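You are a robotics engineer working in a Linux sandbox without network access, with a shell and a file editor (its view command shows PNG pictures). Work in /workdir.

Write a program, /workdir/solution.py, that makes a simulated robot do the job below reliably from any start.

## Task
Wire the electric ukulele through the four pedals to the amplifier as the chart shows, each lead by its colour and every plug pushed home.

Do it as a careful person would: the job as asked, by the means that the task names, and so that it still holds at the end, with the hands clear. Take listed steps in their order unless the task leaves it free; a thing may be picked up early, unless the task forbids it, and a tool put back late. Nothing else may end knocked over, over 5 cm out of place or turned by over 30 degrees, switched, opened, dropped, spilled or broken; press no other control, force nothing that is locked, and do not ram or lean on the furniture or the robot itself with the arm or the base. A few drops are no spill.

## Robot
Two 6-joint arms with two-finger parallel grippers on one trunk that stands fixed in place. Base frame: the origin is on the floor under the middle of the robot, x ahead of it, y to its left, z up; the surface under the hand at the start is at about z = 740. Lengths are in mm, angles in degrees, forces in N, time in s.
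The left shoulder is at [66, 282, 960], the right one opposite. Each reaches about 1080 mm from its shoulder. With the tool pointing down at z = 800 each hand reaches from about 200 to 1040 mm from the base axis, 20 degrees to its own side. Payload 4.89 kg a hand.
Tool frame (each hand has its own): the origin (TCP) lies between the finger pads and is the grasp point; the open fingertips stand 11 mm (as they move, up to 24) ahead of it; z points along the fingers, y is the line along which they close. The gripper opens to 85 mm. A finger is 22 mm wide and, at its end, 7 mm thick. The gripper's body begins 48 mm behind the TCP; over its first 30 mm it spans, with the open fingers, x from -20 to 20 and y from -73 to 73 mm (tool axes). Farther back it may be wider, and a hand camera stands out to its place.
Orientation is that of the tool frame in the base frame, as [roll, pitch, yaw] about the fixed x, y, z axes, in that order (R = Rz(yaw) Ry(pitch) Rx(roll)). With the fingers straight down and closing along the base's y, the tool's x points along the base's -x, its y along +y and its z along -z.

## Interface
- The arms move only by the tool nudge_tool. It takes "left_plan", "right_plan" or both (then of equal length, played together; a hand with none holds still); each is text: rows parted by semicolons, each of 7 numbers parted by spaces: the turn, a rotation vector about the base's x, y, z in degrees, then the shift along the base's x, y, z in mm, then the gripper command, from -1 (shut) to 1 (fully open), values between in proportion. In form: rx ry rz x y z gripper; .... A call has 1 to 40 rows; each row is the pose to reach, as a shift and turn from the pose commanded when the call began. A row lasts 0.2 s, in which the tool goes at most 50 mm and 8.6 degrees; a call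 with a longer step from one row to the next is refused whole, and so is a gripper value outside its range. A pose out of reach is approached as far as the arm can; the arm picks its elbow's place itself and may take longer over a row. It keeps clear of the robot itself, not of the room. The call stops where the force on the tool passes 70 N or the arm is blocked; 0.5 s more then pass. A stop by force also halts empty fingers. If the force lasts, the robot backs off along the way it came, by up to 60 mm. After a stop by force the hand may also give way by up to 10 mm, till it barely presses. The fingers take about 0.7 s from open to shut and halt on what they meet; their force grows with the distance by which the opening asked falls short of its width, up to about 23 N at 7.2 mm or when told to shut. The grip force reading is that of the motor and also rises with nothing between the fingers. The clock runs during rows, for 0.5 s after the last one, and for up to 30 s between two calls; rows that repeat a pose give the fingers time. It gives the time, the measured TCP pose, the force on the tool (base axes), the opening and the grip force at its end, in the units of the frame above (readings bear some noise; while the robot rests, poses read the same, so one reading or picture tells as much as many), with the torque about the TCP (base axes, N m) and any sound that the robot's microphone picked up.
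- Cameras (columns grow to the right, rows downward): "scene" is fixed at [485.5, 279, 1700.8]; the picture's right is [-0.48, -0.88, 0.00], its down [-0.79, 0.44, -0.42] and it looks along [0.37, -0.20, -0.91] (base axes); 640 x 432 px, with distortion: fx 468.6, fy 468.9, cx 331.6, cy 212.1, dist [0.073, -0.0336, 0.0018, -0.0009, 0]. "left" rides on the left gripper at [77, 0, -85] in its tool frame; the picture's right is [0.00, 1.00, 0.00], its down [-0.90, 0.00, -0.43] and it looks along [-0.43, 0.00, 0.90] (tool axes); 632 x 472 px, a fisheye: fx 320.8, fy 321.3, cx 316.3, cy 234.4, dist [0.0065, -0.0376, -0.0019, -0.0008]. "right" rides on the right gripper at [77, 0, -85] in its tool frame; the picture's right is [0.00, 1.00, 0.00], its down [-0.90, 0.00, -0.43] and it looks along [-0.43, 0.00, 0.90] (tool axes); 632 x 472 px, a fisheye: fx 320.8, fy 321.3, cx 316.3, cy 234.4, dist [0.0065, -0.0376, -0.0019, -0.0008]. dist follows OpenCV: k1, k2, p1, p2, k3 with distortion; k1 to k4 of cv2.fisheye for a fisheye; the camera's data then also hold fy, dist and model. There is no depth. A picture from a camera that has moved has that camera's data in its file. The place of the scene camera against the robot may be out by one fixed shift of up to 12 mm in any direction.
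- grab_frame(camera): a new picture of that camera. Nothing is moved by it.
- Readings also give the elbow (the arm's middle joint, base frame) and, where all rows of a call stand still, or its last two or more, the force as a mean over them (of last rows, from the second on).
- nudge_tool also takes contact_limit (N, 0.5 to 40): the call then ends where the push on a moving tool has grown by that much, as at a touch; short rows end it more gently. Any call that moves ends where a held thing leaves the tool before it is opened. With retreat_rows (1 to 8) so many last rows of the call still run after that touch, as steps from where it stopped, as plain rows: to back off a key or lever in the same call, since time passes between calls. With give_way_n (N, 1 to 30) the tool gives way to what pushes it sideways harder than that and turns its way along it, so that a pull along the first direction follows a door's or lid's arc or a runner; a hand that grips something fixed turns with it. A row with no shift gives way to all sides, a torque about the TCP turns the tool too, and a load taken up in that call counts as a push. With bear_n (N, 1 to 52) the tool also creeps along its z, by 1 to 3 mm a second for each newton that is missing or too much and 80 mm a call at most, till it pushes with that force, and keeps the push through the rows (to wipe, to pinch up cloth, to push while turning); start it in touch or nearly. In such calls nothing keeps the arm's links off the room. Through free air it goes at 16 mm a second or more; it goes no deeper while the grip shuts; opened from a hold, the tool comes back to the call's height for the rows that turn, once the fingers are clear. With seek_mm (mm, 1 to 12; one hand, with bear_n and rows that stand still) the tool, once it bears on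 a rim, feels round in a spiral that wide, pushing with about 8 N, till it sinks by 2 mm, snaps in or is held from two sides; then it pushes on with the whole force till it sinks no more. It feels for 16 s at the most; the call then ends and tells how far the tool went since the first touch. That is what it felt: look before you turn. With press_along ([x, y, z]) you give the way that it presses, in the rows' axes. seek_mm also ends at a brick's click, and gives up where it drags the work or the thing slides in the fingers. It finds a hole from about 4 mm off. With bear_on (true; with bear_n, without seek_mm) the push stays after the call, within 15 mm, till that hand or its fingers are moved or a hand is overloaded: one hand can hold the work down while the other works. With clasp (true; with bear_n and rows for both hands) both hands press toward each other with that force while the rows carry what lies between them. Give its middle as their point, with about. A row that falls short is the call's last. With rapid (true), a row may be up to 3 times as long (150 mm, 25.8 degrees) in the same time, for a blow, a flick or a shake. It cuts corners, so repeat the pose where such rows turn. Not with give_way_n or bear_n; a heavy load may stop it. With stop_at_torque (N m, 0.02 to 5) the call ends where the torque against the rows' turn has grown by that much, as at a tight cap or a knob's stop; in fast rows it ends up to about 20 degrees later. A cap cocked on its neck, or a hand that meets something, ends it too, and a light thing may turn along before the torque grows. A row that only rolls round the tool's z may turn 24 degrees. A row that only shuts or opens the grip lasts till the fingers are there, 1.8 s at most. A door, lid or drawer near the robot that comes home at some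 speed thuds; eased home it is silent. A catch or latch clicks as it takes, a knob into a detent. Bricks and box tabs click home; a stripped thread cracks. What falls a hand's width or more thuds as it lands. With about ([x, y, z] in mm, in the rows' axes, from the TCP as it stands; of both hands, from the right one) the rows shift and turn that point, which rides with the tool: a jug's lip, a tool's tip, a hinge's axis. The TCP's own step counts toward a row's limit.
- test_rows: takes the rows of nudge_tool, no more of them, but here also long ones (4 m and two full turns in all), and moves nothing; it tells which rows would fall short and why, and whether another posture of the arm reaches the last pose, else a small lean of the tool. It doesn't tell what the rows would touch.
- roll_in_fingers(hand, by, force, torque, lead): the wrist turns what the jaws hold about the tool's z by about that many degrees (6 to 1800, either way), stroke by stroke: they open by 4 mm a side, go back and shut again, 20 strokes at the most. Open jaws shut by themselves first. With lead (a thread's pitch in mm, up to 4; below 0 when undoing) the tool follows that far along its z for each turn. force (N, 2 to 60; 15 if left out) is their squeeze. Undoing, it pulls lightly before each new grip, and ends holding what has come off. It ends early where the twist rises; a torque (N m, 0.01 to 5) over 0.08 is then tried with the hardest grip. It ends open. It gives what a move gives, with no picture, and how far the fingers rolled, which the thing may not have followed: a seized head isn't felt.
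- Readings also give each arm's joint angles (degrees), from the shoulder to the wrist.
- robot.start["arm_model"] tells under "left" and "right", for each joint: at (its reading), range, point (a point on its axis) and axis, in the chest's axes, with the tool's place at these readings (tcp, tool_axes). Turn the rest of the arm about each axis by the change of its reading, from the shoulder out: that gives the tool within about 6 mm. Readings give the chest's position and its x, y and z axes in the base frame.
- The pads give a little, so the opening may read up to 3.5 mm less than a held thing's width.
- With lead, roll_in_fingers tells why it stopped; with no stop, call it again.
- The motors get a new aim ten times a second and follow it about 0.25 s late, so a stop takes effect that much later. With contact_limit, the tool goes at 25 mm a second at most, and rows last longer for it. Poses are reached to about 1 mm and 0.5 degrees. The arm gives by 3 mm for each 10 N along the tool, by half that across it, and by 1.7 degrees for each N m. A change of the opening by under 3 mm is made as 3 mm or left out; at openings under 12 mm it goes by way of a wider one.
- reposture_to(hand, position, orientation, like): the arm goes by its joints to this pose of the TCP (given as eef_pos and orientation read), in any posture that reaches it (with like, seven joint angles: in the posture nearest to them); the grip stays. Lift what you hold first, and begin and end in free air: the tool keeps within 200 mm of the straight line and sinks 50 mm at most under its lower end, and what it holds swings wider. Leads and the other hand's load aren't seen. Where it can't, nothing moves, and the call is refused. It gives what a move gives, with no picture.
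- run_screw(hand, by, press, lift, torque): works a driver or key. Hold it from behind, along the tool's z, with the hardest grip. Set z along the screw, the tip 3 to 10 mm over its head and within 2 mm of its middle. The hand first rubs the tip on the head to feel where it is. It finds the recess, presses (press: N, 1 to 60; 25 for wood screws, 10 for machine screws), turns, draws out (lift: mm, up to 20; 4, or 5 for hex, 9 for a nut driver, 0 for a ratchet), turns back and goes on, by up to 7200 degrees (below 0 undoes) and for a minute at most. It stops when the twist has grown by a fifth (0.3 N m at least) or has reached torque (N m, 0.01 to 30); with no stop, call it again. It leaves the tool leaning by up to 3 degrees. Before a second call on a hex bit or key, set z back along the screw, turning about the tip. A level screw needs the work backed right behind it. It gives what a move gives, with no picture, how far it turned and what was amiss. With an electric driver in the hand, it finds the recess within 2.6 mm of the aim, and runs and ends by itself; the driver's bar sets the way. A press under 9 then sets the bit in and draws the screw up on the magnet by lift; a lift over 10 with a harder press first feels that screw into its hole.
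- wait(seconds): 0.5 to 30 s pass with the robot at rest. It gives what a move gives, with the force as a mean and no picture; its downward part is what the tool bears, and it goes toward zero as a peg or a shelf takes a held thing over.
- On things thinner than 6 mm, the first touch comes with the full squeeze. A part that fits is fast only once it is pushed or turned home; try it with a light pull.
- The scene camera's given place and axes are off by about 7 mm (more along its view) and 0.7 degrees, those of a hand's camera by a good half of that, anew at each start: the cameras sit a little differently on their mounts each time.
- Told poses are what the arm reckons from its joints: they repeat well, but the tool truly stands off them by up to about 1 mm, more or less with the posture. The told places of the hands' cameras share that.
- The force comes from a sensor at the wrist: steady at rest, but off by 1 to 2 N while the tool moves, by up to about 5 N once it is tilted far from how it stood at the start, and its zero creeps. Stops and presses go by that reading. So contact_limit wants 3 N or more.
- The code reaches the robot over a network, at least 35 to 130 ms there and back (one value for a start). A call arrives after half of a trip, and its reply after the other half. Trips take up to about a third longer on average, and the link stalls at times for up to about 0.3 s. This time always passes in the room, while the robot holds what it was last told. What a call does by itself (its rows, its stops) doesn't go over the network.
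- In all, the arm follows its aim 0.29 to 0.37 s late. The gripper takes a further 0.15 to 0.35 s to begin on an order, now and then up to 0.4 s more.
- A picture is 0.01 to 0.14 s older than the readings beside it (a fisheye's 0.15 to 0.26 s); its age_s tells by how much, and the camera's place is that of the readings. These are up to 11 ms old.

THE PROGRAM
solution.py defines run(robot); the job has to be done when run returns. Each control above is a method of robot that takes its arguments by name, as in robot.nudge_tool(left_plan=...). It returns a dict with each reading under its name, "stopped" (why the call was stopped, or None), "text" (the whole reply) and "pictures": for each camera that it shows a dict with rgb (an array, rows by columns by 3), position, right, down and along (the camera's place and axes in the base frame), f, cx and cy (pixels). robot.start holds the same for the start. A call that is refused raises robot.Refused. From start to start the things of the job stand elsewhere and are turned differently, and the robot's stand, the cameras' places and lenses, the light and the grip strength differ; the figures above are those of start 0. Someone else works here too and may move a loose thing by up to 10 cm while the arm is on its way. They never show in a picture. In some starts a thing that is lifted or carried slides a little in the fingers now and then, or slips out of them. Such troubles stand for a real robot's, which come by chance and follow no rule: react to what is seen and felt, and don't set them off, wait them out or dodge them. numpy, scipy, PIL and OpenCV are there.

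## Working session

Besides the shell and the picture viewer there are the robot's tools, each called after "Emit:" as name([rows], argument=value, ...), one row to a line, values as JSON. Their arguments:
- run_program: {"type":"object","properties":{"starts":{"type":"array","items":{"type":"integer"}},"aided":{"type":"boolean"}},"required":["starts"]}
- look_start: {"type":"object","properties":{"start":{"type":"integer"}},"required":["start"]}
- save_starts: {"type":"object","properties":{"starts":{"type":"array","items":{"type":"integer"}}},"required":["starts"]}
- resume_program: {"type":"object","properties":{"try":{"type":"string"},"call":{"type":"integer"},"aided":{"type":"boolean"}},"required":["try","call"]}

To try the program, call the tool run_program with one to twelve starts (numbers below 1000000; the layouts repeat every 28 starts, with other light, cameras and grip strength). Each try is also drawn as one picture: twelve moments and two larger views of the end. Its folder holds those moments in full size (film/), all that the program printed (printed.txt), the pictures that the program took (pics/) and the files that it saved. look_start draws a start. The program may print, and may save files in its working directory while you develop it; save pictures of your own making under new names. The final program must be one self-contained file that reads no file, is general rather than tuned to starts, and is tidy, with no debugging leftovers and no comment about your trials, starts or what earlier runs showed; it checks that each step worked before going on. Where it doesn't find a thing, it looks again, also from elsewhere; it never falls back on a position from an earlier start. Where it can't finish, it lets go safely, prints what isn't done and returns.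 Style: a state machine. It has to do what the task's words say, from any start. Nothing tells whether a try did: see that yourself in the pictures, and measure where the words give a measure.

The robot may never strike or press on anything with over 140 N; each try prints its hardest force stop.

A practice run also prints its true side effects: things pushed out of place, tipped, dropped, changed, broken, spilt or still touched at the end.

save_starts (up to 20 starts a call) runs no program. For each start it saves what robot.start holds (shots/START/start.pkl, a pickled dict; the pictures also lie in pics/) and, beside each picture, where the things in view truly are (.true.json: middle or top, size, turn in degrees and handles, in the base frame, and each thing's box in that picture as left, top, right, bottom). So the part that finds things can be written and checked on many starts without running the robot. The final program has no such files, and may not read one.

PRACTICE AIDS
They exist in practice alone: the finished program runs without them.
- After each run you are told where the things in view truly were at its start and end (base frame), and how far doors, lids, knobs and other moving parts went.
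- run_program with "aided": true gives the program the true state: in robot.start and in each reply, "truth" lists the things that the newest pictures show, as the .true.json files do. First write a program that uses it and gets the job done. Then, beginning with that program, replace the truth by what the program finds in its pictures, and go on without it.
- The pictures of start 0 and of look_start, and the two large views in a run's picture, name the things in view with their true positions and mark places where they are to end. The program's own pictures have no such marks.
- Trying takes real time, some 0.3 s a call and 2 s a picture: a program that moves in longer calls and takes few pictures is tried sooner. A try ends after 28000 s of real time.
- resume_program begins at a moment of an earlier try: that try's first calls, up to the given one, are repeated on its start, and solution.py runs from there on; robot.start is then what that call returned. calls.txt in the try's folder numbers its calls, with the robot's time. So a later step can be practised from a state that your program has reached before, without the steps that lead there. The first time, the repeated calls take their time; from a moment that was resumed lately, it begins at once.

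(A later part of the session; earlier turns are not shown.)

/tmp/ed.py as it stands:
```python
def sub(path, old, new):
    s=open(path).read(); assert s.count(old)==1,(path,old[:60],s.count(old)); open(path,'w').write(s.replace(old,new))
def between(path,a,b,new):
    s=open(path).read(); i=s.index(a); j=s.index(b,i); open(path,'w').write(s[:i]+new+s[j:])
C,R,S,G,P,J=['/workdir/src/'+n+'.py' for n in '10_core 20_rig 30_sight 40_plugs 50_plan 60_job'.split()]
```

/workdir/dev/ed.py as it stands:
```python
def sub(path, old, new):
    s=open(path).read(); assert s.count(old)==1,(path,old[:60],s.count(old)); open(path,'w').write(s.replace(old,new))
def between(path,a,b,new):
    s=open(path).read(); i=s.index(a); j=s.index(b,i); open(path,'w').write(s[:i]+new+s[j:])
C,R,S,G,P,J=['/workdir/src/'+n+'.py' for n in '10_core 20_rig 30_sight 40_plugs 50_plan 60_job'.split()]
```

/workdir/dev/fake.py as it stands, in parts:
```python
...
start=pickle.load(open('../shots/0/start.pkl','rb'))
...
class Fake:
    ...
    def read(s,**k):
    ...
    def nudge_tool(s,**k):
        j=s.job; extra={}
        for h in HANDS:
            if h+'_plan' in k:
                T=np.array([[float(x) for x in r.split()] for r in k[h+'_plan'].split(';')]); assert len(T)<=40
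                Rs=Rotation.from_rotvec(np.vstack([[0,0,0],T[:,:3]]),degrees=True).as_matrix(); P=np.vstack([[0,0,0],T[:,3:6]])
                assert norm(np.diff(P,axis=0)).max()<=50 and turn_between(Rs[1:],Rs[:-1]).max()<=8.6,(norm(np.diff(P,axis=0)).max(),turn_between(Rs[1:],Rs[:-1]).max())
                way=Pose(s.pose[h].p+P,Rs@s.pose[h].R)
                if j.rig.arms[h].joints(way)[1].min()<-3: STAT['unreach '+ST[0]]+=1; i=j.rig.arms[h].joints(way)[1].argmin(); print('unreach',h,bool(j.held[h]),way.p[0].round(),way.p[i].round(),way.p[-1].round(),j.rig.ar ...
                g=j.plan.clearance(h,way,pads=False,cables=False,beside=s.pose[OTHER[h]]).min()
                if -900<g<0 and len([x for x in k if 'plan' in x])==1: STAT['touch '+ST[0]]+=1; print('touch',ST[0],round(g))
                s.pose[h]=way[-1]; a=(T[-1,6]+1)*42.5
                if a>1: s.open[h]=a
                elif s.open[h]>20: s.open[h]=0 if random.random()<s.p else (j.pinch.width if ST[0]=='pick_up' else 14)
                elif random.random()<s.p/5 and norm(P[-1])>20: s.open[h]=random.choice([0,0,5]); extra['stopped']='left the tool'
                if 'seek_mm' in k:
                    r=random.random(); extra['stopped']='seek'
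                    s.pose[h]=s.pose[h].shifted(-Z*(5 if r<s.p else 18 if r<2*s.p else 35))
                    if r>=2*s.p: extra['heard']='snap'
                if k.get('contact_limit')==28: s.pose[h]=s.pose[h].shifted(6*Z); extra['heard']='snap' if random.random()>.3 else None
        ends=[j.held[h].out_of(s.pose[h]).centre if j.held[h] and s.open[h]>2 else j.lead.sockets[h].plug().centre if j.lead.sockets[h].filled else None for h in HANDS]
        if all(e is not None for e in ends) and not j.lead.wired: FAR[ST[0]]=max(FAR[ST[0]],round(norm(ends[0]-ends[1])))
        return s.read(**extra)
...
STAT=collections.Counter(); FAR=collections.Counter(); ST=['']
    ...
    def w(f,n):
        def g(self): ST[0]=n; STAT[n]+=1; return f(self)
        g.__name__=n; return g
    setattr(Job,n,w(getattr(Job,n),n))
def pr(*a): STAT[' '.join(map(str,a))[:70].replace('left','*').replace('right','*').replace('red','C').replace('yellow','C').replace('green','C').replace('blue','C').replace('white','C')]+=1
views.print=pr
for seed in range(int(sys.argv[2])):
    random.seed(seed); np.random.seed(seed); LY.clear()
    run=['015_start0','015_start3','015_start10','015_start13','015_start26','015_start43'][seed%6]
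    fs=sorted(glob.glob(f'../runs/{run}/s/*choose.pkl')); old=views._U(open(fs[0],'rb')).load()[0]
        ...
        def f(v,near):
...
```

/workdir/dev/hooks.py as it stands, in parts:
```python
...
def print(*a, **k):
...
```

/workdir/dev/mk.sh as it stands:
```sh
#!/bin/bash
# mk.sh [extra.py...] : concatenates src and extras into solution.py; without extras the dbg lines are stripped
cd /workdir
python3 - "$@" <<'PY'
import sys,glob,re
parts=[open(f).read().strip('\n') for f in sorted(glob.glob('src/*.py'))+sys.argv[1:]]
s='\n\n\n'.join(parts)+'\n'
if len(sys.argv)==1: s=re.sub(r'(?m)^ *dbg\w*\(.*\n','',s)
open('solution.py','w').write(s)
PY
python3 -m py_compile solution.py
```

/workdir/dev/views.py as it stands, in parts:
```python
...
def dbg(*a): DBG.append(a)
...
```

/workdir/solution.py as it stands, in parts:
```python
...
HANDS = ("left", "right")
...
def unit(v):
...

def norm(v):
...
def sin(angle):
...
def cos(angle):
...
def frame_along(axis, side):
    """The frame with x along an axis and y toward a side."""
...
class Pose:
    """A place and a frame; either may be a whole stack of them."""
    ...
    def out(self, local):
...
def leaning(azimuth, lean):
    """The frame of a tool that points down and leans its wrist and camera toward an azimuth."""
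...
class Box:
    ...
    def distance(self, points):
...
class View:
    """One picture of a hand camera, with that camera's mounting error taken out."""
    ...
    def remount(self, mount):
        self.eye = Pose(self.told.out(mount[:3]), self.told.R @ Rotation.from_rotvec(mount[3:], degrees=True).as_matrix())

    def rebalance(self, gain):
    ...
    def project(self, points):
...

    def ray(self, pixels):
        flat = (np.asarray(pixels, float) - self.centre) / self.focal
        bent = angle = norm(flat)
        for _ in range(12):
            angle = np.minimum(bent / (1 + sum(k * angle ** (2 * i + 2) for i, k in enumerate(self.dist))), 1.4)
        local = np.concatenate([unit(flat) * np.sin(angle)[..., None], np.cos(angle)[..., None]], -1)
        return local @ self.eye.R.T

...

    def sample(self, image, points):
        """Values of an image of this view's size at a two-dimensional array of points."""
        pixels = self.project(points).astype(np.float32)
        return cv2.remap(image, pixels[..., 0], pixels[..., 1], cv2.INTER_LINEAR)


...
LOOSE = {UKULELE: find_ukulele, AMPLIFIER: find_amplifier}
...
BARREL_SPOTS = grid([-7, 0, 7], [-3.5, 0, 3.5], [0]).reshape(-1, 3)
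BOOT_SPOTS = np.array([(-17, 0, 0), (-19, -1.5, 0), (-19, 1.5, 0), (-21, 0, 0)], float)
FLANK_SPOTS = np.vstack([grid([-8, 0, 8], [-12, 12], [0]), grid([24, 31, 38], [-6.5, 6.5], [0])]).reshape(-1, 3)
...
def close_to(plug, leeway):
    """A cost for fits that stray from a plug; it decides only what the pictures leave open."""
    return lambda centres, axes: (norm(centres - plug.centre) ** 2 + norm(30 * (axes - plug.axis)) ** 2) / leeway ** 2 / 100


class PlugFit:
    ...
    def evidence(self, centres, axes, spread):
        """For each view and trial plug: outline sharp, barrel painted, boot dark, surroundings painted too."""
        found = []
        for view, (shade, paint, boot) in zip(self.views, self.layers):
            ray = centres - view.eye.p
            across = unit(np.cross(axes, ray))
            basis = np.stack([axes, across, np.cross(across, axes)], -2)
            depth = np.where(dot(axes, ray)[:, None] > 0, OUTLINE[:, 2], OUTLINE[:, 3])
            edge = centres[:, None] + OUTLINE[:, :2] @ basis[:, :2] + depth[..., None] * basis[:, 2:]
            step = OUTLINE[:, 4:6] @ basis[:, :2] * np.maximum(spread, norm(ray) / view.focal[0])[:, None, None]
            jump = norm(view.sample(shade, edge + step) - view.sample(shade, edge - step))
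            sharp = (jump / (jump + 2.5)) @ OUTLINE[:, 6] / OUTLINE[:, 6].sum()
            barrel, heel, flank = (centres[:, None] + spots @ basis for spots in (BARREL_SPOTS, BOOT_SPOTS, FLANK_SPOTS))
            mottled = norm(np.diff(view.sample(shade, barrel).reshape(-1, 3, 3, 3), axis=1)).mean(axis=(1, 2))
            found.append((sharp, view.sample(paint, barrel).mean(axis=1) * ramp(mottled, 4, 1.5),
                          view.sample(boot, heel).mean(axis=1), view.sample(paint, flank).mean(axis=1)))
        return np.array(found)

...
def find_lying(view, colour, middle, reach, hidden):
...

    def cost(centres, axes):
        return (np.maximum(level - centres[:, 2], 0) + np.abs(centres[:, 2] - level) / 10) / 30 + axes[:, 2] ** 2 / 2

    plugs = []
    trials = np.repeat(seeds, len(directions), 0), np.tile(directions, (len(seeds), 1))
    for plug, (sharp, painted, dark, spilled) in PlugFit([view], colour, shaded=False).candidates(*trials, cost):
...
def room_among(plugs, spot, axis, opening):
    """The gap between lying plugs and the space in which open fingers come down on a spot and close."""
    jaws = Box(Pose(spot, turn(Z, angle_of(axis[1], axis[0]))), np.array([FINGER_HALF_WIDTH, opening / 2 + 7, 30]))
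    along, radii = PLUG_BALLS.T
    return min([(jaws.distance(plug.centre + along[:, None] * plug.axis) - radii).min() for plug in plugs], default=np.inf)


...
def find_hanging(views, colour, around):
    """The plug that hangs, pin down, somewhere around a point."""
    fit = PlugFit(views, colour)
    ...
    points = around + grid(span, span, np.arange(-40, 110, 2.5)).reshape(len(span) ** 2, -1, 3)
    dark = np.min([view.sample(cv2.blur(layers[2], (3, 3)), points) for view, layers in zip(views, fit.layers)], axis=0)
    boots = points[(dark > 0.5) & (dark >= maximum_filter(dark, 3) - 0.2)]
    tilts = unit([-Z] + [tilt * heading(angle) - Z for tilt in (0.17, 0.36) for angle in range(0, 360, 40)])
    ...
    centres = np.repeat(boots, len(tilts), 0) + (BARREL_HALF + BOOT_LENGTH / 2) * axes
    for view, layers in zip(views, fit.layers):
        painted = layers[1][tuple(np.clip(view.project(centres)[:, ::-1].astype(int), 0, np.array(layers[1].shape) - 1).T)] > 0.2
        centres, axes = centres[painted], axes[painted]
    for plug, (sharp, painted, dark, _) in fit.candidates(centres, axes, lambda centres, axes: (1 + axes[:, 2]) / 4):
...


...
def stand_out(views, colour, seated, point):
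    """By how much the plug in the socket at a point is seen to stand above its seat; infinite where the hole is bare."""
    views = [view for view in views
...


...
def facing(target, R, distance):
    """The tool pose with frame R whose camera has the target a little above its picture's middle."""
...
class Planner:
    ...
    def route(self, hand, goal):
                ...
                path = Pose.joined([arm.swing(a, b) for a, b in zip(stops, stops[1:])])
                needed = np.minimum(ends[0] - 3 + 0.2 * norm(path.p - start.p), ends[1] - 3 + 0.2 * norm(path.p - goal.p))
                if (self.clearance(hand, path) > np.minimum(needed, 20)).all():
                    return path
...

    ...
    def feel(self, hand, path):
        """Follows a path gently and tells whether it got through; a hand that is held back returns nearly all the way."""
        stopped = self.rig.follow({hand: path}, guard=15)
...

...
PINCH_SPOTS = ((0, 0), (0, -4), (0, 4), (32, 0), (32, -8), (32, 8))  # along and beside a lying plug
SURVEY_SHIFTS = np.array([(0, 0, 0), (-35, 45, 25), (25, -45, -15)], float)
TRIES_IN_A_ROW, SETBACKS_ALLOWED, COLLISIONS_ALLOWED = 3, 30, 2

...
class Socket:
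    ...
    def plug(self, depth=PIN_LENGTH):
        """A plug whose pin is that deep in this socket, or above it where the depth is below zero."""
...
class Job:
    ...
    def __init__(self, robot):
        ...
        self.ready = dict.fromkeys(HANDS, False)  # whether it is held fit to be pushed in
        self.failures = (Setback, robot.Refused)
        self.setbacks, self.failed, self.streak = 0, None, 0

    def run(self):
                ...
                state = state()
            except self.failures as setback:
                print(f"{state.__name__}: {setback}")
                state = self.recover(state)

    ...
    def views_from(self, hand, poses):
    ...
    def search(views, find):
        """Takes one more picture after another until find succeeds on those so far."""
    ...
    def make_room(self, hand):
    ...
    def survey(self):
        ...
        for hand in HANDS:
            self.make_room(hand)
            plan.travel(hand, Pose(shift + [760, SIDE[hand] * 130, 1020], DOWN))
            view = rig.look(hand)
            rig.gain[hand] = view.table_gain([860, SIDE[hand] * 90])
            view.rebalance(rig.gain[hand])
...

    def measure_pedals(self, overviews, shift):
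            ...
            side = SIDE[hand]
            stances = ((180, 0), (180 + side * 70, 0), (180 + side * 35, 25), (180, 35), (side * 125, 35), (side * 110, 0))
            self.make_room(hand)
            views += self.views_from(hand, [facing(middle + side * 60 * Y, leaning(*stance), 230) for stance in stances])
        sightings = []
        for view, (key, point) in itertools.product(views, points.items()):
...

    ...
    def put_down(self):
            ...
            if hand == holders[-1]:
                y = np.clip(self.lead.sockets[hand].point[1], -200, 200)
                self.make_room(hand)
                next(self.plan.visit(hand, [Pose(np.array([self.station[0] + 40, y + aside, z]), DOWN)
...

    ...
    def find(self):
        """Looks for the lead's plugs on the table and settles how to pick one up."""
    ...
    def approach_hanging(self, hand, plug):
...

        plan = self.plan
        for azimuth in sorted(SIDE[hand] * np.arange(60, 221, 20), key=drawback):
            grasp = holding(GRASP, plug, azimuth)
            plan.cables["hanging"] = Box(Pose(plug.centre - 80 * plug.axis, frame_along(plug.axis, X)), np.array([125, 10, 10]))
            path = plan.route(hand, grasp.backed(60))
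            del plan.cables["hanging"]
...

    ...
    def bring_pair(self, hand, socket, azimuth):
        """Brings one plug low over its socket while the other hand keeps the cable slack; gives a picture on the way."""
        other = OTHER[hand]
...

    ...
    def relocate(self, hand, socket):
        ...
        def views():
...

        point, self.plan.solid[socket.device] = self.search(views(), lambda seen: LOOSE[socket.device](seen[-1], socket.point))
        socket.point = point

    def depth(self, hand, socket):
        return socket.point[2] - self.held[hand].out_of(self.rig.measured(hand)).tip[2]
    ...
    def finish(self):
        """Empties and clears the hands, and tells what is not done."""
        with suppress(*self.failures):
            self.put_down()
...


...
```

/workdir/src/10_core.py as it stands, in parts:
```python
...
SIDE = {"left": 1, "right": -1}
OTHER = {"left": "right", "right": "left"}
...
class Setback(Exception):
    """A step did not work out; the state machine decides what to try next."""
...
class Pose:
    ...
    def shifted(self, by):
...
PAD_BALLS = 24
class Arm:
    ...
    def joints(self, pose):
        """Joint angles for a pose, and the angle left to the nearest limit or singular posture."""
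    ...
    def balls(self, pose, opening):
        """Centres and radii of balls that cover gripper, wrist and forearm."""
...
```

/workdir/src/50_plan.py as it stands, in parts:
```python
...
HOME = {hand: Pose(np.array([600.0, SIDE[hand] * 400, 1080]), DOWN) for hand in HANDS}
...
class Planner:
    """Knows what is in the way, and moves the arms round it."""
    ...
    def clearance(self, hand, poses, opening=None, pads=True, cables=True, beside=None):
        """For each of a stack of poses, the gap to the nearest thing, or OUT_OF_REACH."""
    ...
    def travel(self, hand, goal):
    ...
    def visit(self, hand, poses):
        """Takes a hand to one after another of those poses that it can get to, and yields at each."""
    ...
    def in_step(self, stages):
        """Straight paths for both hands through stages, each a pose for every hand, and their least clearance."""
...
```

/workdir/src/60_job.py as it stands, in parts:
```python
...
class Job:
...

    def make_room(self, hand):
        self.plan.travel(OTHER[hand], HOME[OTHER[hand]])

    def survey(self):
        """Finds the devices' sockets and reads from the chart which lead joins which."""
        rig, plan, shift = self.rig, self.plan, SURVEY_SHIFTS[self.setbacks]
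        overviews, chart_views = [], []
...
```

```bash
cd /workdir; cat > /tmp/e1.py <<'EOF'
from ed import *
sub(C,'''        self.eye = Pose(self.told.out(mount[:3]), self.told.R @ Rotation.from_rotvec(mount[3:], degrees=True).as_matrix())
''','''        twist = Rotation.from_rotvec(mount[3:], degrees=True).as_matrix()
        self.eye = Pose(self.told.out(mount[:3]), self.told.R @ twist)
''')
between(C,'    def ray(self','    def sample(self','')
sub(G,'''    return lambda centres, axes: (norm(centres - plug.centre) ** 2 + norm(30 * (axes - plug.axis)) ** 2) / leeway ** 2 / 100
''','''    def cost(centres, axes):
        return (norm(centres - plug.centre) ** 2 + norm(30 * (axes - plug.axis)) ** 2) / (10 * leeway) ** 2

    return cost
''')
sub(G,'''            barrel, heel, flank = (centres[:, None] + spots @ basis for spots in (BARREL_SPOTS, BOOT_SPOTS, FLANK_SPOTS))
''','''            barrel, heel, flank = (centres[:, None] + spots @ basis
                                   for spots in (BARREL_SPOTS, BOOT_SPOTS, FLANK_SPOTS))
''')
sub(G,'''    return min([(jaws.distance(plug.centre + along[:, None] * plug.axis) - radii).min() for plug in plugs], default=np.inf)
''','''    gaps = [(jaws.distance(plug.centre + along[:, None] * plug.axis) - radii).min() for plug in plugs]
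    return min(gaps, default=np.inf)
''')
sub(G,'''    for view, layers in zip(views, fit.layers):
        painted = layers[1][tuple(np.clip(view.project(centres)[:, ::-1].astype(int), 0, np.array(layers[1].shape) - 1).T)] > 0.2
''','''    for view, (_, paint, _) in zip(views, fit.layers):
        pixels = np.clip(view.project(centres)[:, ::-1].astype(int), 0, np.array(paint.shape) - 1)
        painted = paint[tuple(pixels.T)] > 0.2
''')
sub(G,'''    dark = np.min([view.sample(cv2.blur(layers[2], (3, 3)), points) for view, layers in zip(views, fit.layers)], axis=0)
''','''    dark = np.min([view.sample(cv2.blur(boot, (3, 3)), points) for view, (*_, boot) in zip(views, fit.layers)], axis=0)
''')
sub(G,'''"""By how much the plug in the socket at a point is seen to stand above its seat; infinite where the hole is bare."""''','''"""How far the plug in the socket at a point is seen to stand above its seat; infinite for a bare hole."""''')
sub(P,'''                needed = np.minimum(ends[0] - 3 + 0.2 * norm(path.p - start.p), ends[1] - 3 + 0.2 * norm(path.p - goal.p))
''','''                needed = np.minimum(ends[0] + 0.2 * norm(path.p - start.p), ends[1] + 0.2 * norm(path.p - goal.p)) - 3
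''')
sub(P,'''"""Follows a path gently and tells whether it got through; a hand that is held back returns nearly all the way."""''','''"""Follows a path gently and tells whether it got through; a hand that is held back returns along it."""''')
sub(J,'''            stances = ((180, 0), (180 + side * 70, 0), (180 + side * 35, 25), (180, 35), (side * 125, 35), (side * 110, 0))
            self.make_room(hand)
            views += self.views_from(hand, [facing(middle + side * 60 * Y, leaning(*stance), 230) for stance in stances])
''','''            self.make_room(hand)
            views += self.views_from(hand, [facing(middle + side * 60 * Y, leaning(side * azimuth, lean), 230)
                                            for azimuth, lean in SURVEY_STANCES])
''')
sub(J,'''TRIES_IN_A_ROW,''','''SURVEY_STANCES = ((180, 0), (250, 0), (215, 25), (180, 35), (125, 35), (110, 0))  # azimuth and lean
TRIES_IN_A_ROW,''') if False else None
sub(J,'''SURVEY_SHIFTS = np.array(''','''SURVEY_STANCES = ((180, 0), (250, 0), (215, 25), (180, 35), (125, 35), (110, 0))  # azimuth and lean
SURVEY_SHIFTS = np.array(''')
sub(J,'''        plan = self.plan
        for azimuth in sorted(''','''        plan = self.plan
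        hanging = Box(Pose(plug.centre - 80 * plug.axis, frame_along(plug.axis, X)), np.array([125, 10, 10]))
        for azimuth in sorted(''')
sub(J,'''            plan.cables["hanging"] = Box(Pose(plug.centre - 80 * plug.axis, frame_along(plug.axis, X)), np.array([125, 10, 10]))
''','''            plan.cables["hanging"] = hanging
''')
sub(J,'''"""Brings one plug low over its socket while the other hand keeps the cable slack; gives a picture on the way."""''','''"""Brings one plug low over its socket, the other hand keeping the cable slack; gives a picture on the way."""''')
sub(J,'''        point, self.plan.solid[socket.device] = self.search(views(), lambda seen: LOOSE[socket.device](seen[-1], socket.point))
        dbg('relocated', (point - socket.point).round(1))
        socket.point = point
''','''        find = LOOSE[socket.device]
        socket.point, self.plan.solid[socket.device] = self.search(views(), lambda seen: find(seen[-1], socket.point))
        dbg('relocated', socket.point.round(1))
''')
sub(J,'''                y = np.clip(self.lead.sockets[hand].point[1], -200, 200)
''','''                y = np.clip(np.mean([socket.point[1] for socket in self.lead.sockets.values()]), -200, 200)
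''')
sub(J,'''        self.failures = (Setback, robot.Refused)
''','')
sub(J,'''            except self.failures as setback:
''','''            except Exception as setback:  # a Setback, a refused call, or a fit with nothing to work on
''')
s=open(J).read().replace('suppress(*self.failures)','suppress(Exception)'); open(J,'w').write(s)
EOF
dev/py /tmp/e1.py; cat >> dev/views.py <<'EOF'
def _ray(self, pixels):
    flat = (np.asarray(pixels, float) - self.centre) / self.focal
    bent = angle = norm(flat)
    for _ in range(12):
        angle = np.minimum(bent / (1 + sum(k * angle ** (2 * i + 2) for i, k in enumerate(self.dist))), 1.4)
    return np.concatenate([unit(flat) * np.sin(angle)[..., None], np.cos(angle)[..., None]], -1) @ self.eye.R.T
View.ray=_ray
EOF
grep -n "\.ray(" src/*.py; dev/mk.sh; awk 'length>120{print FNR": "$0}' solution.py; sed -i 's/5 if r<s.p else 18 if r<2\*s.p else 35/5 if r<2*s.p else 18 if r<3*s.p else 35/; s/if r>=2\*s.p: extra/if r>=3*s.p: extra/' dev/fake.py; timeout 550 dev/py fake.py 0.2 12 2>&1 | grep -v "^touch insert" | tail -70
```

```text
src/20_rig.py:51:        ray = self.ray(pixels)
259:         self.eye = Pose(self.told.out(mount[:3]), self.told.R @ Rotation.from_rotvec(mount[3:], degrees=True).as_matrix())
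679:     return lambda centres, axes: (norm(centres - plug.centre) ** 2 + norm(30 * (axes - plug.axis)) ** 2) / leeway ** 2 / 100
704:             barrel, heel, flank = (centres[:, None] + spots @ basis for spots in (BARREL_SPOTS, BOOT_SPOTS, FLANK_SPOTS))
768:     return min([(jaws.distance(plug.centre + along[:, None] * plug.axis) - radii).min() for plug in plugs], default=np.inf)
791:         painted = layers[1][tuple(np.clip(view.project(centres)[:, ::-1].astype(int), 0, np.array(layers[1].shape) - 1).T)] > 0.2
813:     """By how much the plug in the socket at a point is seen to stand above its seat; infinite where the hole is bare."""
906:                 needed = np.minimum(ends[0] - 3 + 0.2 * norm(path.p - start.p), ends[1] - 3 + 0.2 * norm(path.p - goal.p))
918:         """Follows a path gently and tells whether it got through; a hand that is held back returns nearly all the way."""
1137:             stances = ((180, 0), (180 + side * 70, 0), (180 + side * 35, 25), (180, 35), (side * 125, 35), (side * 110, 0))
1139:             views += self.views_from(hand, [facing(middle + side * 60 * Y, leaning(*stance), 230) for stance in stances])
1365:             plan.cables["hanging"] = Box(Pose(plug.centre - 80 * plug.axis, frame_along(plug.axis, X)), np.array([125, 10, 10]))
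1427:         """Brings one plug low over its socket while the other hand keeps the cable slack; gives a picture on the way."""
1459:         point, self.plan.solid[socket.device] = self.search(views(), lambda seen: LOOSE[socket.device](seen[-1], socket.point))
015_start0 449 13 12
015_start3 616 31 18
015_start10 665 15 30
015_start13 562 17 13
015_start26 469 11 11
touch put_off -8
touch find -8
015_start43 515 31 14
015_start0 560 23 17
015_start3 406 9 10
015_start10 478 13 17
015_start13 551 18 14
touch take -3
touch take -3
touch take -3
015_start26 565 21 12
015_start43 615 31 17
8 All leads are wiC.
4 Not done: these leads are not home at both ends: C
93 dangle
4 dangle: * the tool
134 find
5 find: the * hand has no free way
12 finish
208 insert
31 insert: * the tool
1 insert: something keeps the C plug from going home
14 insert: the * hand has missed the C plug
6 insert: the C plug does not find its socket
4 insert: the C plug has slipped in the * hand
7 insert: the hands have no free way together
3 insert: the socket for the C plug is no longer where it was
15 inspect
129 pick_up
10 pick_up: * the tool
10 pick_up: no C plug is seen where a hand can take it
8 pick_up: the * hand could not lift the C plug
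26 pick_up: the * hand has missed the C plug
20 put_off
1 put_off: * the tool
3 put_off: the * hand has no free way
2 reseat
1 reseat: the * hand has no free way
293 take
5 take: * the tool
1 take: hang unseen
11 take: the * hand cannot get to the hanging C plug
3 take: the * hand cannot lift the lead
3 take: the * hand could not lift the C plug
59 take: the * hand has missed the C plug
10 take: the * hand has no free way
1 touch find
34 touch insert
1 touch put_off
3 touch take
25 unplug
7 unplug: the * hand has missed the C plug
Counter({'dangle': 342, 'unplug': 315, 'insert': 258, 'put_off': 251})
Counter({"('azimuth', np.int64(140))": 116, "('azimuth', np.int64(-140))": 110, "('azimuth', np.int64(120))": 8, "('CAUGHT', 'right')": 8, "('azimuth', np.int64(-160))": 6, "('azimuth', np.int64(-120))": 6, "('azimuth', np.int64(160))": 5, "('CAUGHT', 'left')": 3, "('azimuth', np.int64(100))": 3, "('azimuth', np.int64(180))": 2, "('azimuth', np.int64(-180))": 2, "('azimuth', np.int64(-100))": 1, "('azimuth', np.int64(-200))": 1})Traceback (most recent call last):
  File "/tmp/e1.py", line 2, in <module>
    sub(C,'''        self.eye = Pose(self.told.out(mount[:3]), self.told.R @ Rotation.from_rotvec(mount[3:], degrees=True).as_matrix())
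    ~~~^^^^^^^^^^^^^^^^^^^^^^^^^^^^^^^^^^^^^^^^^^^^^^^^^^^^^^^^^^^^^^^^^^^^^^^^^^^^^^^^^^^^^^^^^^^^^^^^^^^^^^^^^^^^^^^^^^^^^^^^^^^^^^^^
    ''','''        twist = Rotation.from_rotvec(mount[3:], degrees=True).as_matrix()
    ^^^^^^^^^^^^^^^^^^^^^^^^^^^^^^^^^^^^^^^^^^^^^^^^^^^^^^^^^^^^^^^^^^^^^^^^^^^^^^^^
            self.eye = Pose(self.told.out(mount[:3]), self.told.R @ twist)
            ^^^^^^^^^^^^^^^^^^^^^^^^^^^^^^^^^^^^^^^^^^^^^^^^^^^^^^^^^^^^^^
    ''')
    ^^^^
  File "/tmp/ed.py", line 2, in sub
    s=open(path).read(); assert s.count(old)==1,(path,old[:60],s.count(old)); open(path,'w').write(s.replace(old,new))
                                ^^^^^^^^^^^^^^^
AssertionError: ('/workdir/src/10_core.py', '        self.eye = Pose(self.told.out(mount[:3]), self.told.', 0)
```

```bash
cd /workdir; sed -i "s/^sub(C,'''        self.eye/sub(R,'''        self.eye/; s/^between(C,'    def ray/between(R,'    def ray/" /tmp/e1.py; dev/py /tmp/e1.py; grep -n "\.ray(" src/*.py; dev/mk.sh; awk 'length>120{print FNR": "$0}' solution.py
python3 - <<'EOF'
s=open('/workdir/dev/fake.py').read()
s=s.replace("def g(self): ST[0]=n; STAT[n]+=1; return f(self)","def g(self):\n            ST[0]=n; STAT[n]+=1; TR.append((n,self.lead and self.lead.colour,{h:(self.rig.aim[h].p.round().tolist(),bool(self.held[h]),self.ready[h],self.lead and self.lead.sockets[h].filled) for h in HANDS})); return f(self)")
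s=s.replace("def pr(*a): STAT","TR=[]\ndef pr(*a):\n    TR.append(a)\n    if 'free way' in str(a) and len(sys.argv)>3: print('-----'); [print('   ',t) for t in TR[-5:]]\n    STAT")
open('/workdir/dev/fake.py','w').write(s)
EOF
timeout 550 dev/py fake.py 0.2 12 v 2>&1 | grep -v "^touch insert" | head -150 | cut -c1-200
```

```text
015_start0 449 13 11
-----
    ('take', 'red', {'left': ([600.0, 400.0, 1080.0], False, np.False_, False), 'right': ([838.0, -27.0, 1351.0], True, np.False_, False)})
    ('dangle', 'red', {'left': ([848.0, 10.0, 975.0], True, True, False), 'right': ([838.0, -27.0, 1351.0], True, np.False_, False)})
    ('take', 'red', {'left': ([860.0, -2.0, 1332.0], True, True, False), 'right': ([766.0, -54.0, 1076.0], False, np.False_, False)})
    ('insert', 'red', {'left': ([860.0, -2.0, 1332.0], True, True, False), 'right': ([811.0, -0.0, 991.0], True, True, False)})
    ('insert: the hands have no free way together',)
-----
    ('take', 'red', {'left': ([860.0, -2.0, 1332.0], True, True, False), 'right': ([766.0, -54.0, 1076.0], False, np.False_, False)})
    ('insert', 'red', {'left': ([860.0, -2.0, 1332.0], True, True, False), 'right': ([811.0, -0.0, 991.0], True, True, False)})
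    ('insert: the hands have no free way together',)
    ('insert', 'red', {'left': ([860.0, -2.0, 1332.0], True, True, False), 'right': ([811.0, -0.0, 991.0], True, True, False)})
    ('insert: the hands have no free way together',)
-----
    ('insert: the hands have no free way together',)
    ('insert', 'red', {'left': ([860.0, -2.0, 1332.0], True, True, False), 'right': ([811.0, -0.0, 991.0], True, True, False)})
    ('insert: the hands have no free way together',)
    ('insert', 'red', {'left': ([860.0, -2.0, 1332.0], True, True, False), 'right': ([811.0, -0.0, 991.0], True, True, False)})
    ('insert: the hands have no free way together',)
-----
    ('take', 'red', {'left': ([741.0, -0.0, 1009.0], False, np.False_, False), 'right': ([838.0, -27.0, 1351.0], True, np.False_, False)})
    ('dangle', 'red', {'left': ([823.0, 3.0, 985.0], True, True, False), 'right': ([838.0, -27.0, 1351.0], True, np.False_, False)})
    ('take', 'red', {'left': ([860.0, -2.0, 1332.0], True, True, False), 'right': ([766.0, -54.0, 1076.0], False, np.False_, False)})
    ('insert', 'red', {'left': ([860.0, -2.0, 1332.0], True, True, False), 'right': ([829.0, -15.0, 986.0], True, True, False)})
    ('insert: the hands have no free way together',)
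-----
    ('take', 'red', {'left': ([860.0, -2.0, 1332.0], True, True, False), 'right': ([766.0, -54.0, 1076.0], False, np.False_, False)})
    ('insert', 'red', {'left': ([860.0, -2.0, 1332.0], True, True, False), 'right': ([829.0, -15.0, 986.0], True, True, False)})
    ('insert: the hands have no free way together',)
    ('insert', 'red', {'left': ([860.0, -2.0, 1332.0], True, True, False), 'right': ([829.0, -15.0, 986.0], True, True, False)})
    ('insert: the hands have no free way together',)
-----
    ('insert: the hands have no free way together',)
    ('insert', 'red', {'left': ([860.0, -2.0, 1332.0], True, True, False), 'right': ([829.0, -15.0, 986.0], True, True, False)})
    ('insert: the hands have no free way together',)
    ('insert', 'red', {'left': ([860.0, -2.0, 1332.0], True, True, False), 'right': ([829.0, -15.0, 986.0], True, True, False)})
    ('insert: the hands have no free way together',)
-----
    ('take', 'red', {'left': ([600.0, 400.0, 1080.0], False, np.False_, False), 'right': ([838.0, -27.0, 1351.0], True, np.False_, False)})
    ('dangle', 'red', {'left': ([852.0, -38.0, 973.0], True, True, False), 'right': ([838.0, -27.0, 1351.0], True, np.False_, False)})
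    ('take', 'red', {'left': ([860.0, -2.0, 1332.0], True, True, False), 'right': ([766.0, -54.0, 1076.0], False, np.False_, False)})
    ('insert', 'red', {'left': ([860.0, -2.0, 1332.0], True, True, False), 'right': ([826.0, -10.0, 996.0], True, True, False)})
    ('insert: the hands have no free way together',)
-----
    ('take', 'red', {'left': ([860.0, -2.0, 1332.0], True, True, False), 'right': ([766.0, -54.0, 1076.0], False, np.False_, False)})
    ('insert', 'red', {'left': ([860.0, -2.0, 1332.0], True, True, False), 'right': ([826.0, -10.0, 996.0], True, True, False)})
    ('insert: the hands have no free way together',)
    ('insert', 'red', {'left': ([860.0, -2.0, 1332.0], True, True, False), 'right': ([826.0, -10.0, 996.0], True, True, False)})
    ('insert: the hands have no free way together',)
-----
    ('insert: the hands have no free way together',)
    ('insert', 'red', {'left': ([860.0, -2.0, 1332.0], True, True, False), 'right': ([826.0, -10.0, 996.0], True, True, False)})
    ('insert: the hands have no free way together',)
    ('insert', 'red', {'left': ([860.0, -2.0, 1332.0], True, True, False), 'right': ([826.0, -10.0, 996.0], True, True, False)})
    ('insert: the hands have no free way together',)
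-----
    ('take', 'red', {'left': ([600.0, 400.0, 1080.0], False, np.False_, False), 'right': ([838.0, -27.0, 1351.0], True, np.False_, False)})
    ('dangle', 'red', {'left': ([805.0, 10.0, 989.0], True, True, False), 'right': ([838.0, -27.0, 1351.0], True, np.False_, False)})
    ('take', 'red', {'left': ([860.0, -2.0, 1332.0], True, True, False), 'right': ([766.0, -54.0, 1076.0], False, np.False_, False)})
    ('insert', 'red', {'left': ([860.0, -2.0, 1332.0], True, True, False), 'right': ([833.0, -4.0, 986.0], True, True, False)})
    ('insert: the hands have no free way together',)
-----
    ('take', 'red', {'left': ([860.0, -2.0, 1332.0], True, True, False), 'right': ([766.0, -54.0, 1076.0], False, np.False_, False)})
    ('insert', 'red', {'left': ([860.0, -2.0, 1332.0], True, True, False), 'right': ([833.0, -4.0, 986.0], True, True, False)})
    ('insert: the hands have no free way together',)
    ('insert', 'red', {'left': ([860.0, -2.0, 1332.0], True, True, False), 'right': ([833.0, -4.0, 986.0], True, True, False)})
    ('insert: the hands have no free way together',)
-----
    ('insert: the hands have no free way together',)
    ('insert', 'red', {'left': ([860.0, -2.0, 1332.0], True, True, False), 'right': ([833.0, -4.0, 986.0], True, True, False)})
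    ('insert: the hands have no free way together',)
    ('insert', 'red', {'left': ([860.0, -2.0, 1332.0], True, True, False), 'right': ([833.0, -4.0, 986.0], True, True, False)})
    ('insert: the hands have no free way together',)
-----
    ('take', 'red', {'left': ([819.0, 41.0, 1352.0], True, np.False_, False), 'right': ([600.0, -400.0, 1080.0], False, np.False_, False)})
    ('dangle', 'red', {'left': ([819.0, 41.0, 1352.0], True, np.False_, False), 'right': ([859.0, 9.0, 990.0], True, True, False)})
    ('take', 'red', {'left': ([766.0, 54.0, 1076.0], False, np.False_, False), 'right': ([860.0, 2.0, 1332.0], True, True, False)})
    ('insert', 'red', {'left': ([832.0, 24.0, 977.0], True, True, False), 'right': ([860.0, 2.0, 1332.0], True, True, False)})
    ('insert: the hands have no free way together',)
015_start3 635 31 22
015_start10 665 15 29
015_start13 562 17 13
015_start26 469 11 11
touch put_off -8
touch find -8
-----
    ('take', 'red', {'left': ([859.0, -2.0, 1332.0], True, True, False), 'right': ([765.0, -54.0, 1076.0], False, np.False_, False)})
    ('insert', 'red', {'left': ([859.0, -2.0, 1332.0], True, True, False), 'right': ([805.0, 6.0, 986.0], True, True, False)})
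    ('insert: left the tool',)
    ('take', 'red', {'left': ([708.0, 492.0, 1042.0], False, False, False), 'right': ([706.0, 285.0, 980.0], True, True, False)})
    ('take: the left hand has no free way',)
-----
    ('insert: left the tool',)
    ('take', 'red', {'left': ([708.0, 492.0, 1042.0], False, False, False), 'right': ([706.0, 285.0, 980.0], True, True, False)})
    ('take: the left hand has no free way',)
    ('take', 'red', {'left': ([708.0, 492.0, 1042.0], False, np.False_, False), 'right': ([706.0, 285.0, 980.0], True, True, False)})
    ('take: the left hand has no free way',)
-----
    ('take: the left hand has no free way',)
    ('take', 'red', {'left': ([708.0, 492.0, 1042.0], False, np.False_, False), 'right': ([706.0, 285.0, 980.0], True, True, False)})
    ('take: the left hand has no free way',)
    ('take', 'red', {'left': ([708.0, 492.0, 1042.0], False, np.False_, False), 'right': ([706.0, 285.0, 980.0], True, True, False)})
    ('take: the left hand has no free way',)
-----
    ('take: the left hand has no free way',)
    ('take', 'red', {'left': ([708.0, 492.0, 1042.0], False, np.False_, False), 'right': ([706.0, 285.0, 980.0], True, True, False)})
    ('take: the left hand has no free way',)
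    ('put_off', 'red', {'left': ([708.0, 492.0, 1042.0], False, np.False_, False), 'right': ([706.0, 285.0, 980.0], True, True, False)})
    ('put_off: the left hand has no free way',)
-----
    ('take: the left hand has no free way',)
    ('put_off', 'red', {'left': ([708.0, 492.0, 1042.0], False, np.False_, False), 'right': ([706.0, 285.0, 980.0], True, True, False)})
    ('put_off: the left hand has no free way',)
    ('take', 'red', {'left': ([708.0, 492.0, 1042.0], False, np.False_, False), 'right': ([706.0, 285.0, 980.0], True, True, False)})
    ('take: the left hand has no free way',)
-----
    ('put_off: the left hand has no free way',)
    ('take', 'red', {'left': ([708.0, 492.0, 1042.0], False, np.False_, False), 'right': ([706.0, 285.0, 980.0], True, True, False)})
    ('take: the left hand has no free way',)
    ('take', 'red', {'left': ([708.0, 492.0, 1042.0], False, np.False_, False), 'right': ([706.0, 285.0, 980.0], True, True, False)})
    ('take: the left hand has no free way',)
-----
    ('take: the left hand has no free way',)
    ('take', 'red', {'left': ([708.0, 492.0, 1042.0], False, np.False_, False), 'right': ([706.0, 285.0, 980.0], True, True, False)})
    ('take: the left hand has no free way',)
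    ('take', 'red', {'left': ([708.0, 492.0, 1042.0], False, np.False_, False), 'right': ([706.0, 285.0, 980.0], True, True, False)})
    ('take: the left hand has no free way',)
-----
    ('take: the left hand has no free way',)
    ('take', 'red', {'left': ([708.0, 492.0, 1042.0], False, np.False_, False), 'right': ([706.0, 285.0, 980.0], True, True, False)})
    ('take: the left hand has no free way',)
    ('put_off', 'red', {'left': ([708.0, 492.0, 1042.0], False, np.False_, False), 'right': ([706.0, 285.0, 980.0], True, True, False)})
    ('put_off: the left hand has no free way',)
-----
    ('take: the left hand has no free way',)
    ('put_off', 'red', {'left': ([708.0, 492.0, 1042.0], False, np.False_, False), 'right': ([706.0, 285.0, 980.0], True, True, False)})
    ('put_off: the left hand has no free way',)
    ('take', 'red', {'left': ([708.0, 492.0, 1042.0], False, np.False_, False), 'right': ([706.0, 285.0, 980.0], True, True, False)})
    ('take: the left hand has no free way',)
-----
    ('put_off: the left hand has no free way',)
    ('take', 'red', {'left': ([708.0, 492.0, 1042.0], False, np.False_, False), 'right': ([706.0, 285.0, 980.0], True, True, False)})
    ('take: the left hand has no free way',)
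    ('take', 'red', {'left': ([708.0, 492.0, 1042.0], False, np.False_, False), 'right': ([706.0, 285.0, 980.0], True, True, False)})
    ('take: the left hand has no free way',)
-----
    ('take: the left hand has no free way',)
    ('take', 'red', {'left': ([708.0, 492.0, 1042.0], False, np.False_, False), 'right': ([706.0, 285.0, 980.0], True, True, False)})
    ('take: the left hand has no free way',)
    ('take', 'red', {'left': ([708.0, 492.0, 1042.0], False, np.False_, False), 'right': ([706.0, 285.0, 980.0], True, True, False)})
```

```bash
cd /workdir; cat > /tmp/e1.py <<'EOF'
from ed import *
sub(J,'''    def make_room(self, hand):
        self.plan.travel(OTHER[hand], HOME[OTHER[hand]])
''','''    def make_room(self, hand):
        """Takes the other hand out of a hand's way."""
        other = OTHER[hand]
        if not next(self.plan.visit(other, [HOME[other].shifted(SIDE[other] * y * Y) for y in (0, 120, 240)]), None):
            raise Setback(f"the {other} hand cannot make room")
''')
EOF
dev/py /tmp/e1.py
cat >> dev/fake_dbg.py <<'EOF'
EOF
python3 - <<'EOF'
s=open('/workdir/dev/fake.py').read()
s=s.replace("for seed in range(int(sys.argv[2])):","""_carry=Planner.carry
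def carry(self,choices,pace=25.):
    choices=list(choices)
    try: return _carry(self,choices,pace)
    except Setback as e:
        if 'together' in str(e) and len(sys.argv)>3:
            for st in choices:
                paths,g=self.in_step(st)
                for h in HANDS:
                    c=self.clearance(h,paths[h],beside=paths[OTHER[h]],cables=False,pads=False); i=c.argmin()
                    cen,rad=self.rig.arms[h].balls(paths[h][i],14)
                    print('      ',h,round(g),i,len(c),round(c[i]),paths[h].p[i].round(),self.rig.arms[h].joints(paths[h][i])[0].round(),[k for k,b in self.solid.items() if (b.distance(cen)-rad)[PAD_BALLS:].min()<0])
        raise
Planner.carry=carry
for seed in eval(sys.argv[2]) if '[' in sys.argv[2] else range(int(sys.argv[2])):""")
s=s.replace("if 'free way' in str(a) and","if ('free way' in str(a) or 'cannot make' in str(a) or 'cannot lift' in str(a)) and")
open('/workdir/dev/fake.py','w').write(s)
EOF
timeout 550 dev/py fake.py 0.2 [1] v 2>&1 | grep -v "^touch insert" | head -30 | cut -c1-200
```

```text
       left -1000 116 117 69 [747. 508. 981.] [-31.  22. 101. 138.  53. -66.] []
       right -1000 116 117 -1000 [706. 333. 980.] [ 48.  76.   6. 111. 119.  41.] []
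       left -1000 116 117 93 [749. 509. 981.] [-32.  26.  90. 114.  50. -93.] []
       right -1000 116 117 -1000 [706. 333. 980.] [ 48.  76.   6. 111. 119.  41.] []
       left -1000 116 117 47 [746. 505. 981.] [-28.  20. 108. 157.  61. -41.] []
       right -1000 116 117 -1000 [706. 333. 980.] [ 48.  76.   6. 111. 119.  41.] []
-----
    ('take', 'red', {'left': ([600.0, 400.0, 1080.0], False, np.False_, False), 'right': ([838.0, -27.0, 1351.0], True, np.False_, False)})
    ('dangle', 'red', {'left': ([848.0, 10.0, 975.0], True, True, False), 'right': ([838.0, -27.0, 1351.0], True, np.False_, False)})
    ('take', 'red', {'left': ([860.0, -2.0, 1332.0], True, True, False), 'right': ([766.0, -54.0, 1076.0], False, np.False_, False)})
    ('insert', 'red', {'left': ([860.0, -2.0, 1332.0], True, True, False), 'right': ([811.0, -0.0, 991.0], True, True, False)})
    ('insert: the hands have no free way together',)
       left -1000 116 117 69 [747. 508. 981.] [-31.  22. 101. 138.  53. -66.] []
       right -1000 116 117 -1000 [706. 333. 980.] [ 48.  76.   6. 111. 119.  41.] []
       left -1000 116 117 93 [749. 509. 981.] [-32.  26.  90. 114.  50. -93.] []
       right -1000 116 117 -1000 [706. 333. 980.] [ 48.  76.   6. 111. 119.  41.] []
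       left -1000 116 117 47 [746. 505. 981.] [-28.  20. 108. 157.  61. -41.] []
       right -1000 116 117 -1000 [706. 333. 980.] [ 48.  76.   6. 111. 119.  41.] []
-----
    ('take', 'red', {'left': ([860.0, -2.0, 1332.0], True, True, False), 'right': ([766.0, -54.0, 1076.0], False, np.False_, False)})
    ('insert', 'red', {'left': ([860.0, -2.0, 1332.0], True, True, False), 'right': ([811.0, -0.0, 991.0], True, True, False)})
    ('insert: the hands have no free way together',)
    ('insert', 'red', {'left': ([860.0, -2.0, 1332.0], True, True, False), 'right': ([811.0, -0.0, 991.0], True, True, False)})
    ('insert: the hands have no free way together',)
       left -1000 116 117 69 [747. 508. 981.] [-31.  22. 101. 138.  53. -66.] []
       right -1000 116 117 -1000 [706. 333. 980.] [ 48.  76.   6. 111. 119.  41.] []
       left -1000 116 117 93 [749. 509. 981.] [-32.  26.  90. 114.  50. -93.] []
       right -1000 116 117 -1000 [706. 333. 980.] [ 48.  76.   6. 111. 119.  41.] []
       left -1000 116 117 47 [746. 505. 981.] [-28.  20. 108. 157.  61. -41.] []
       right -1000 116 117 -1000 [706. 333. 980.] [ 48.  76.   6. 111. 119.  41.] []
```

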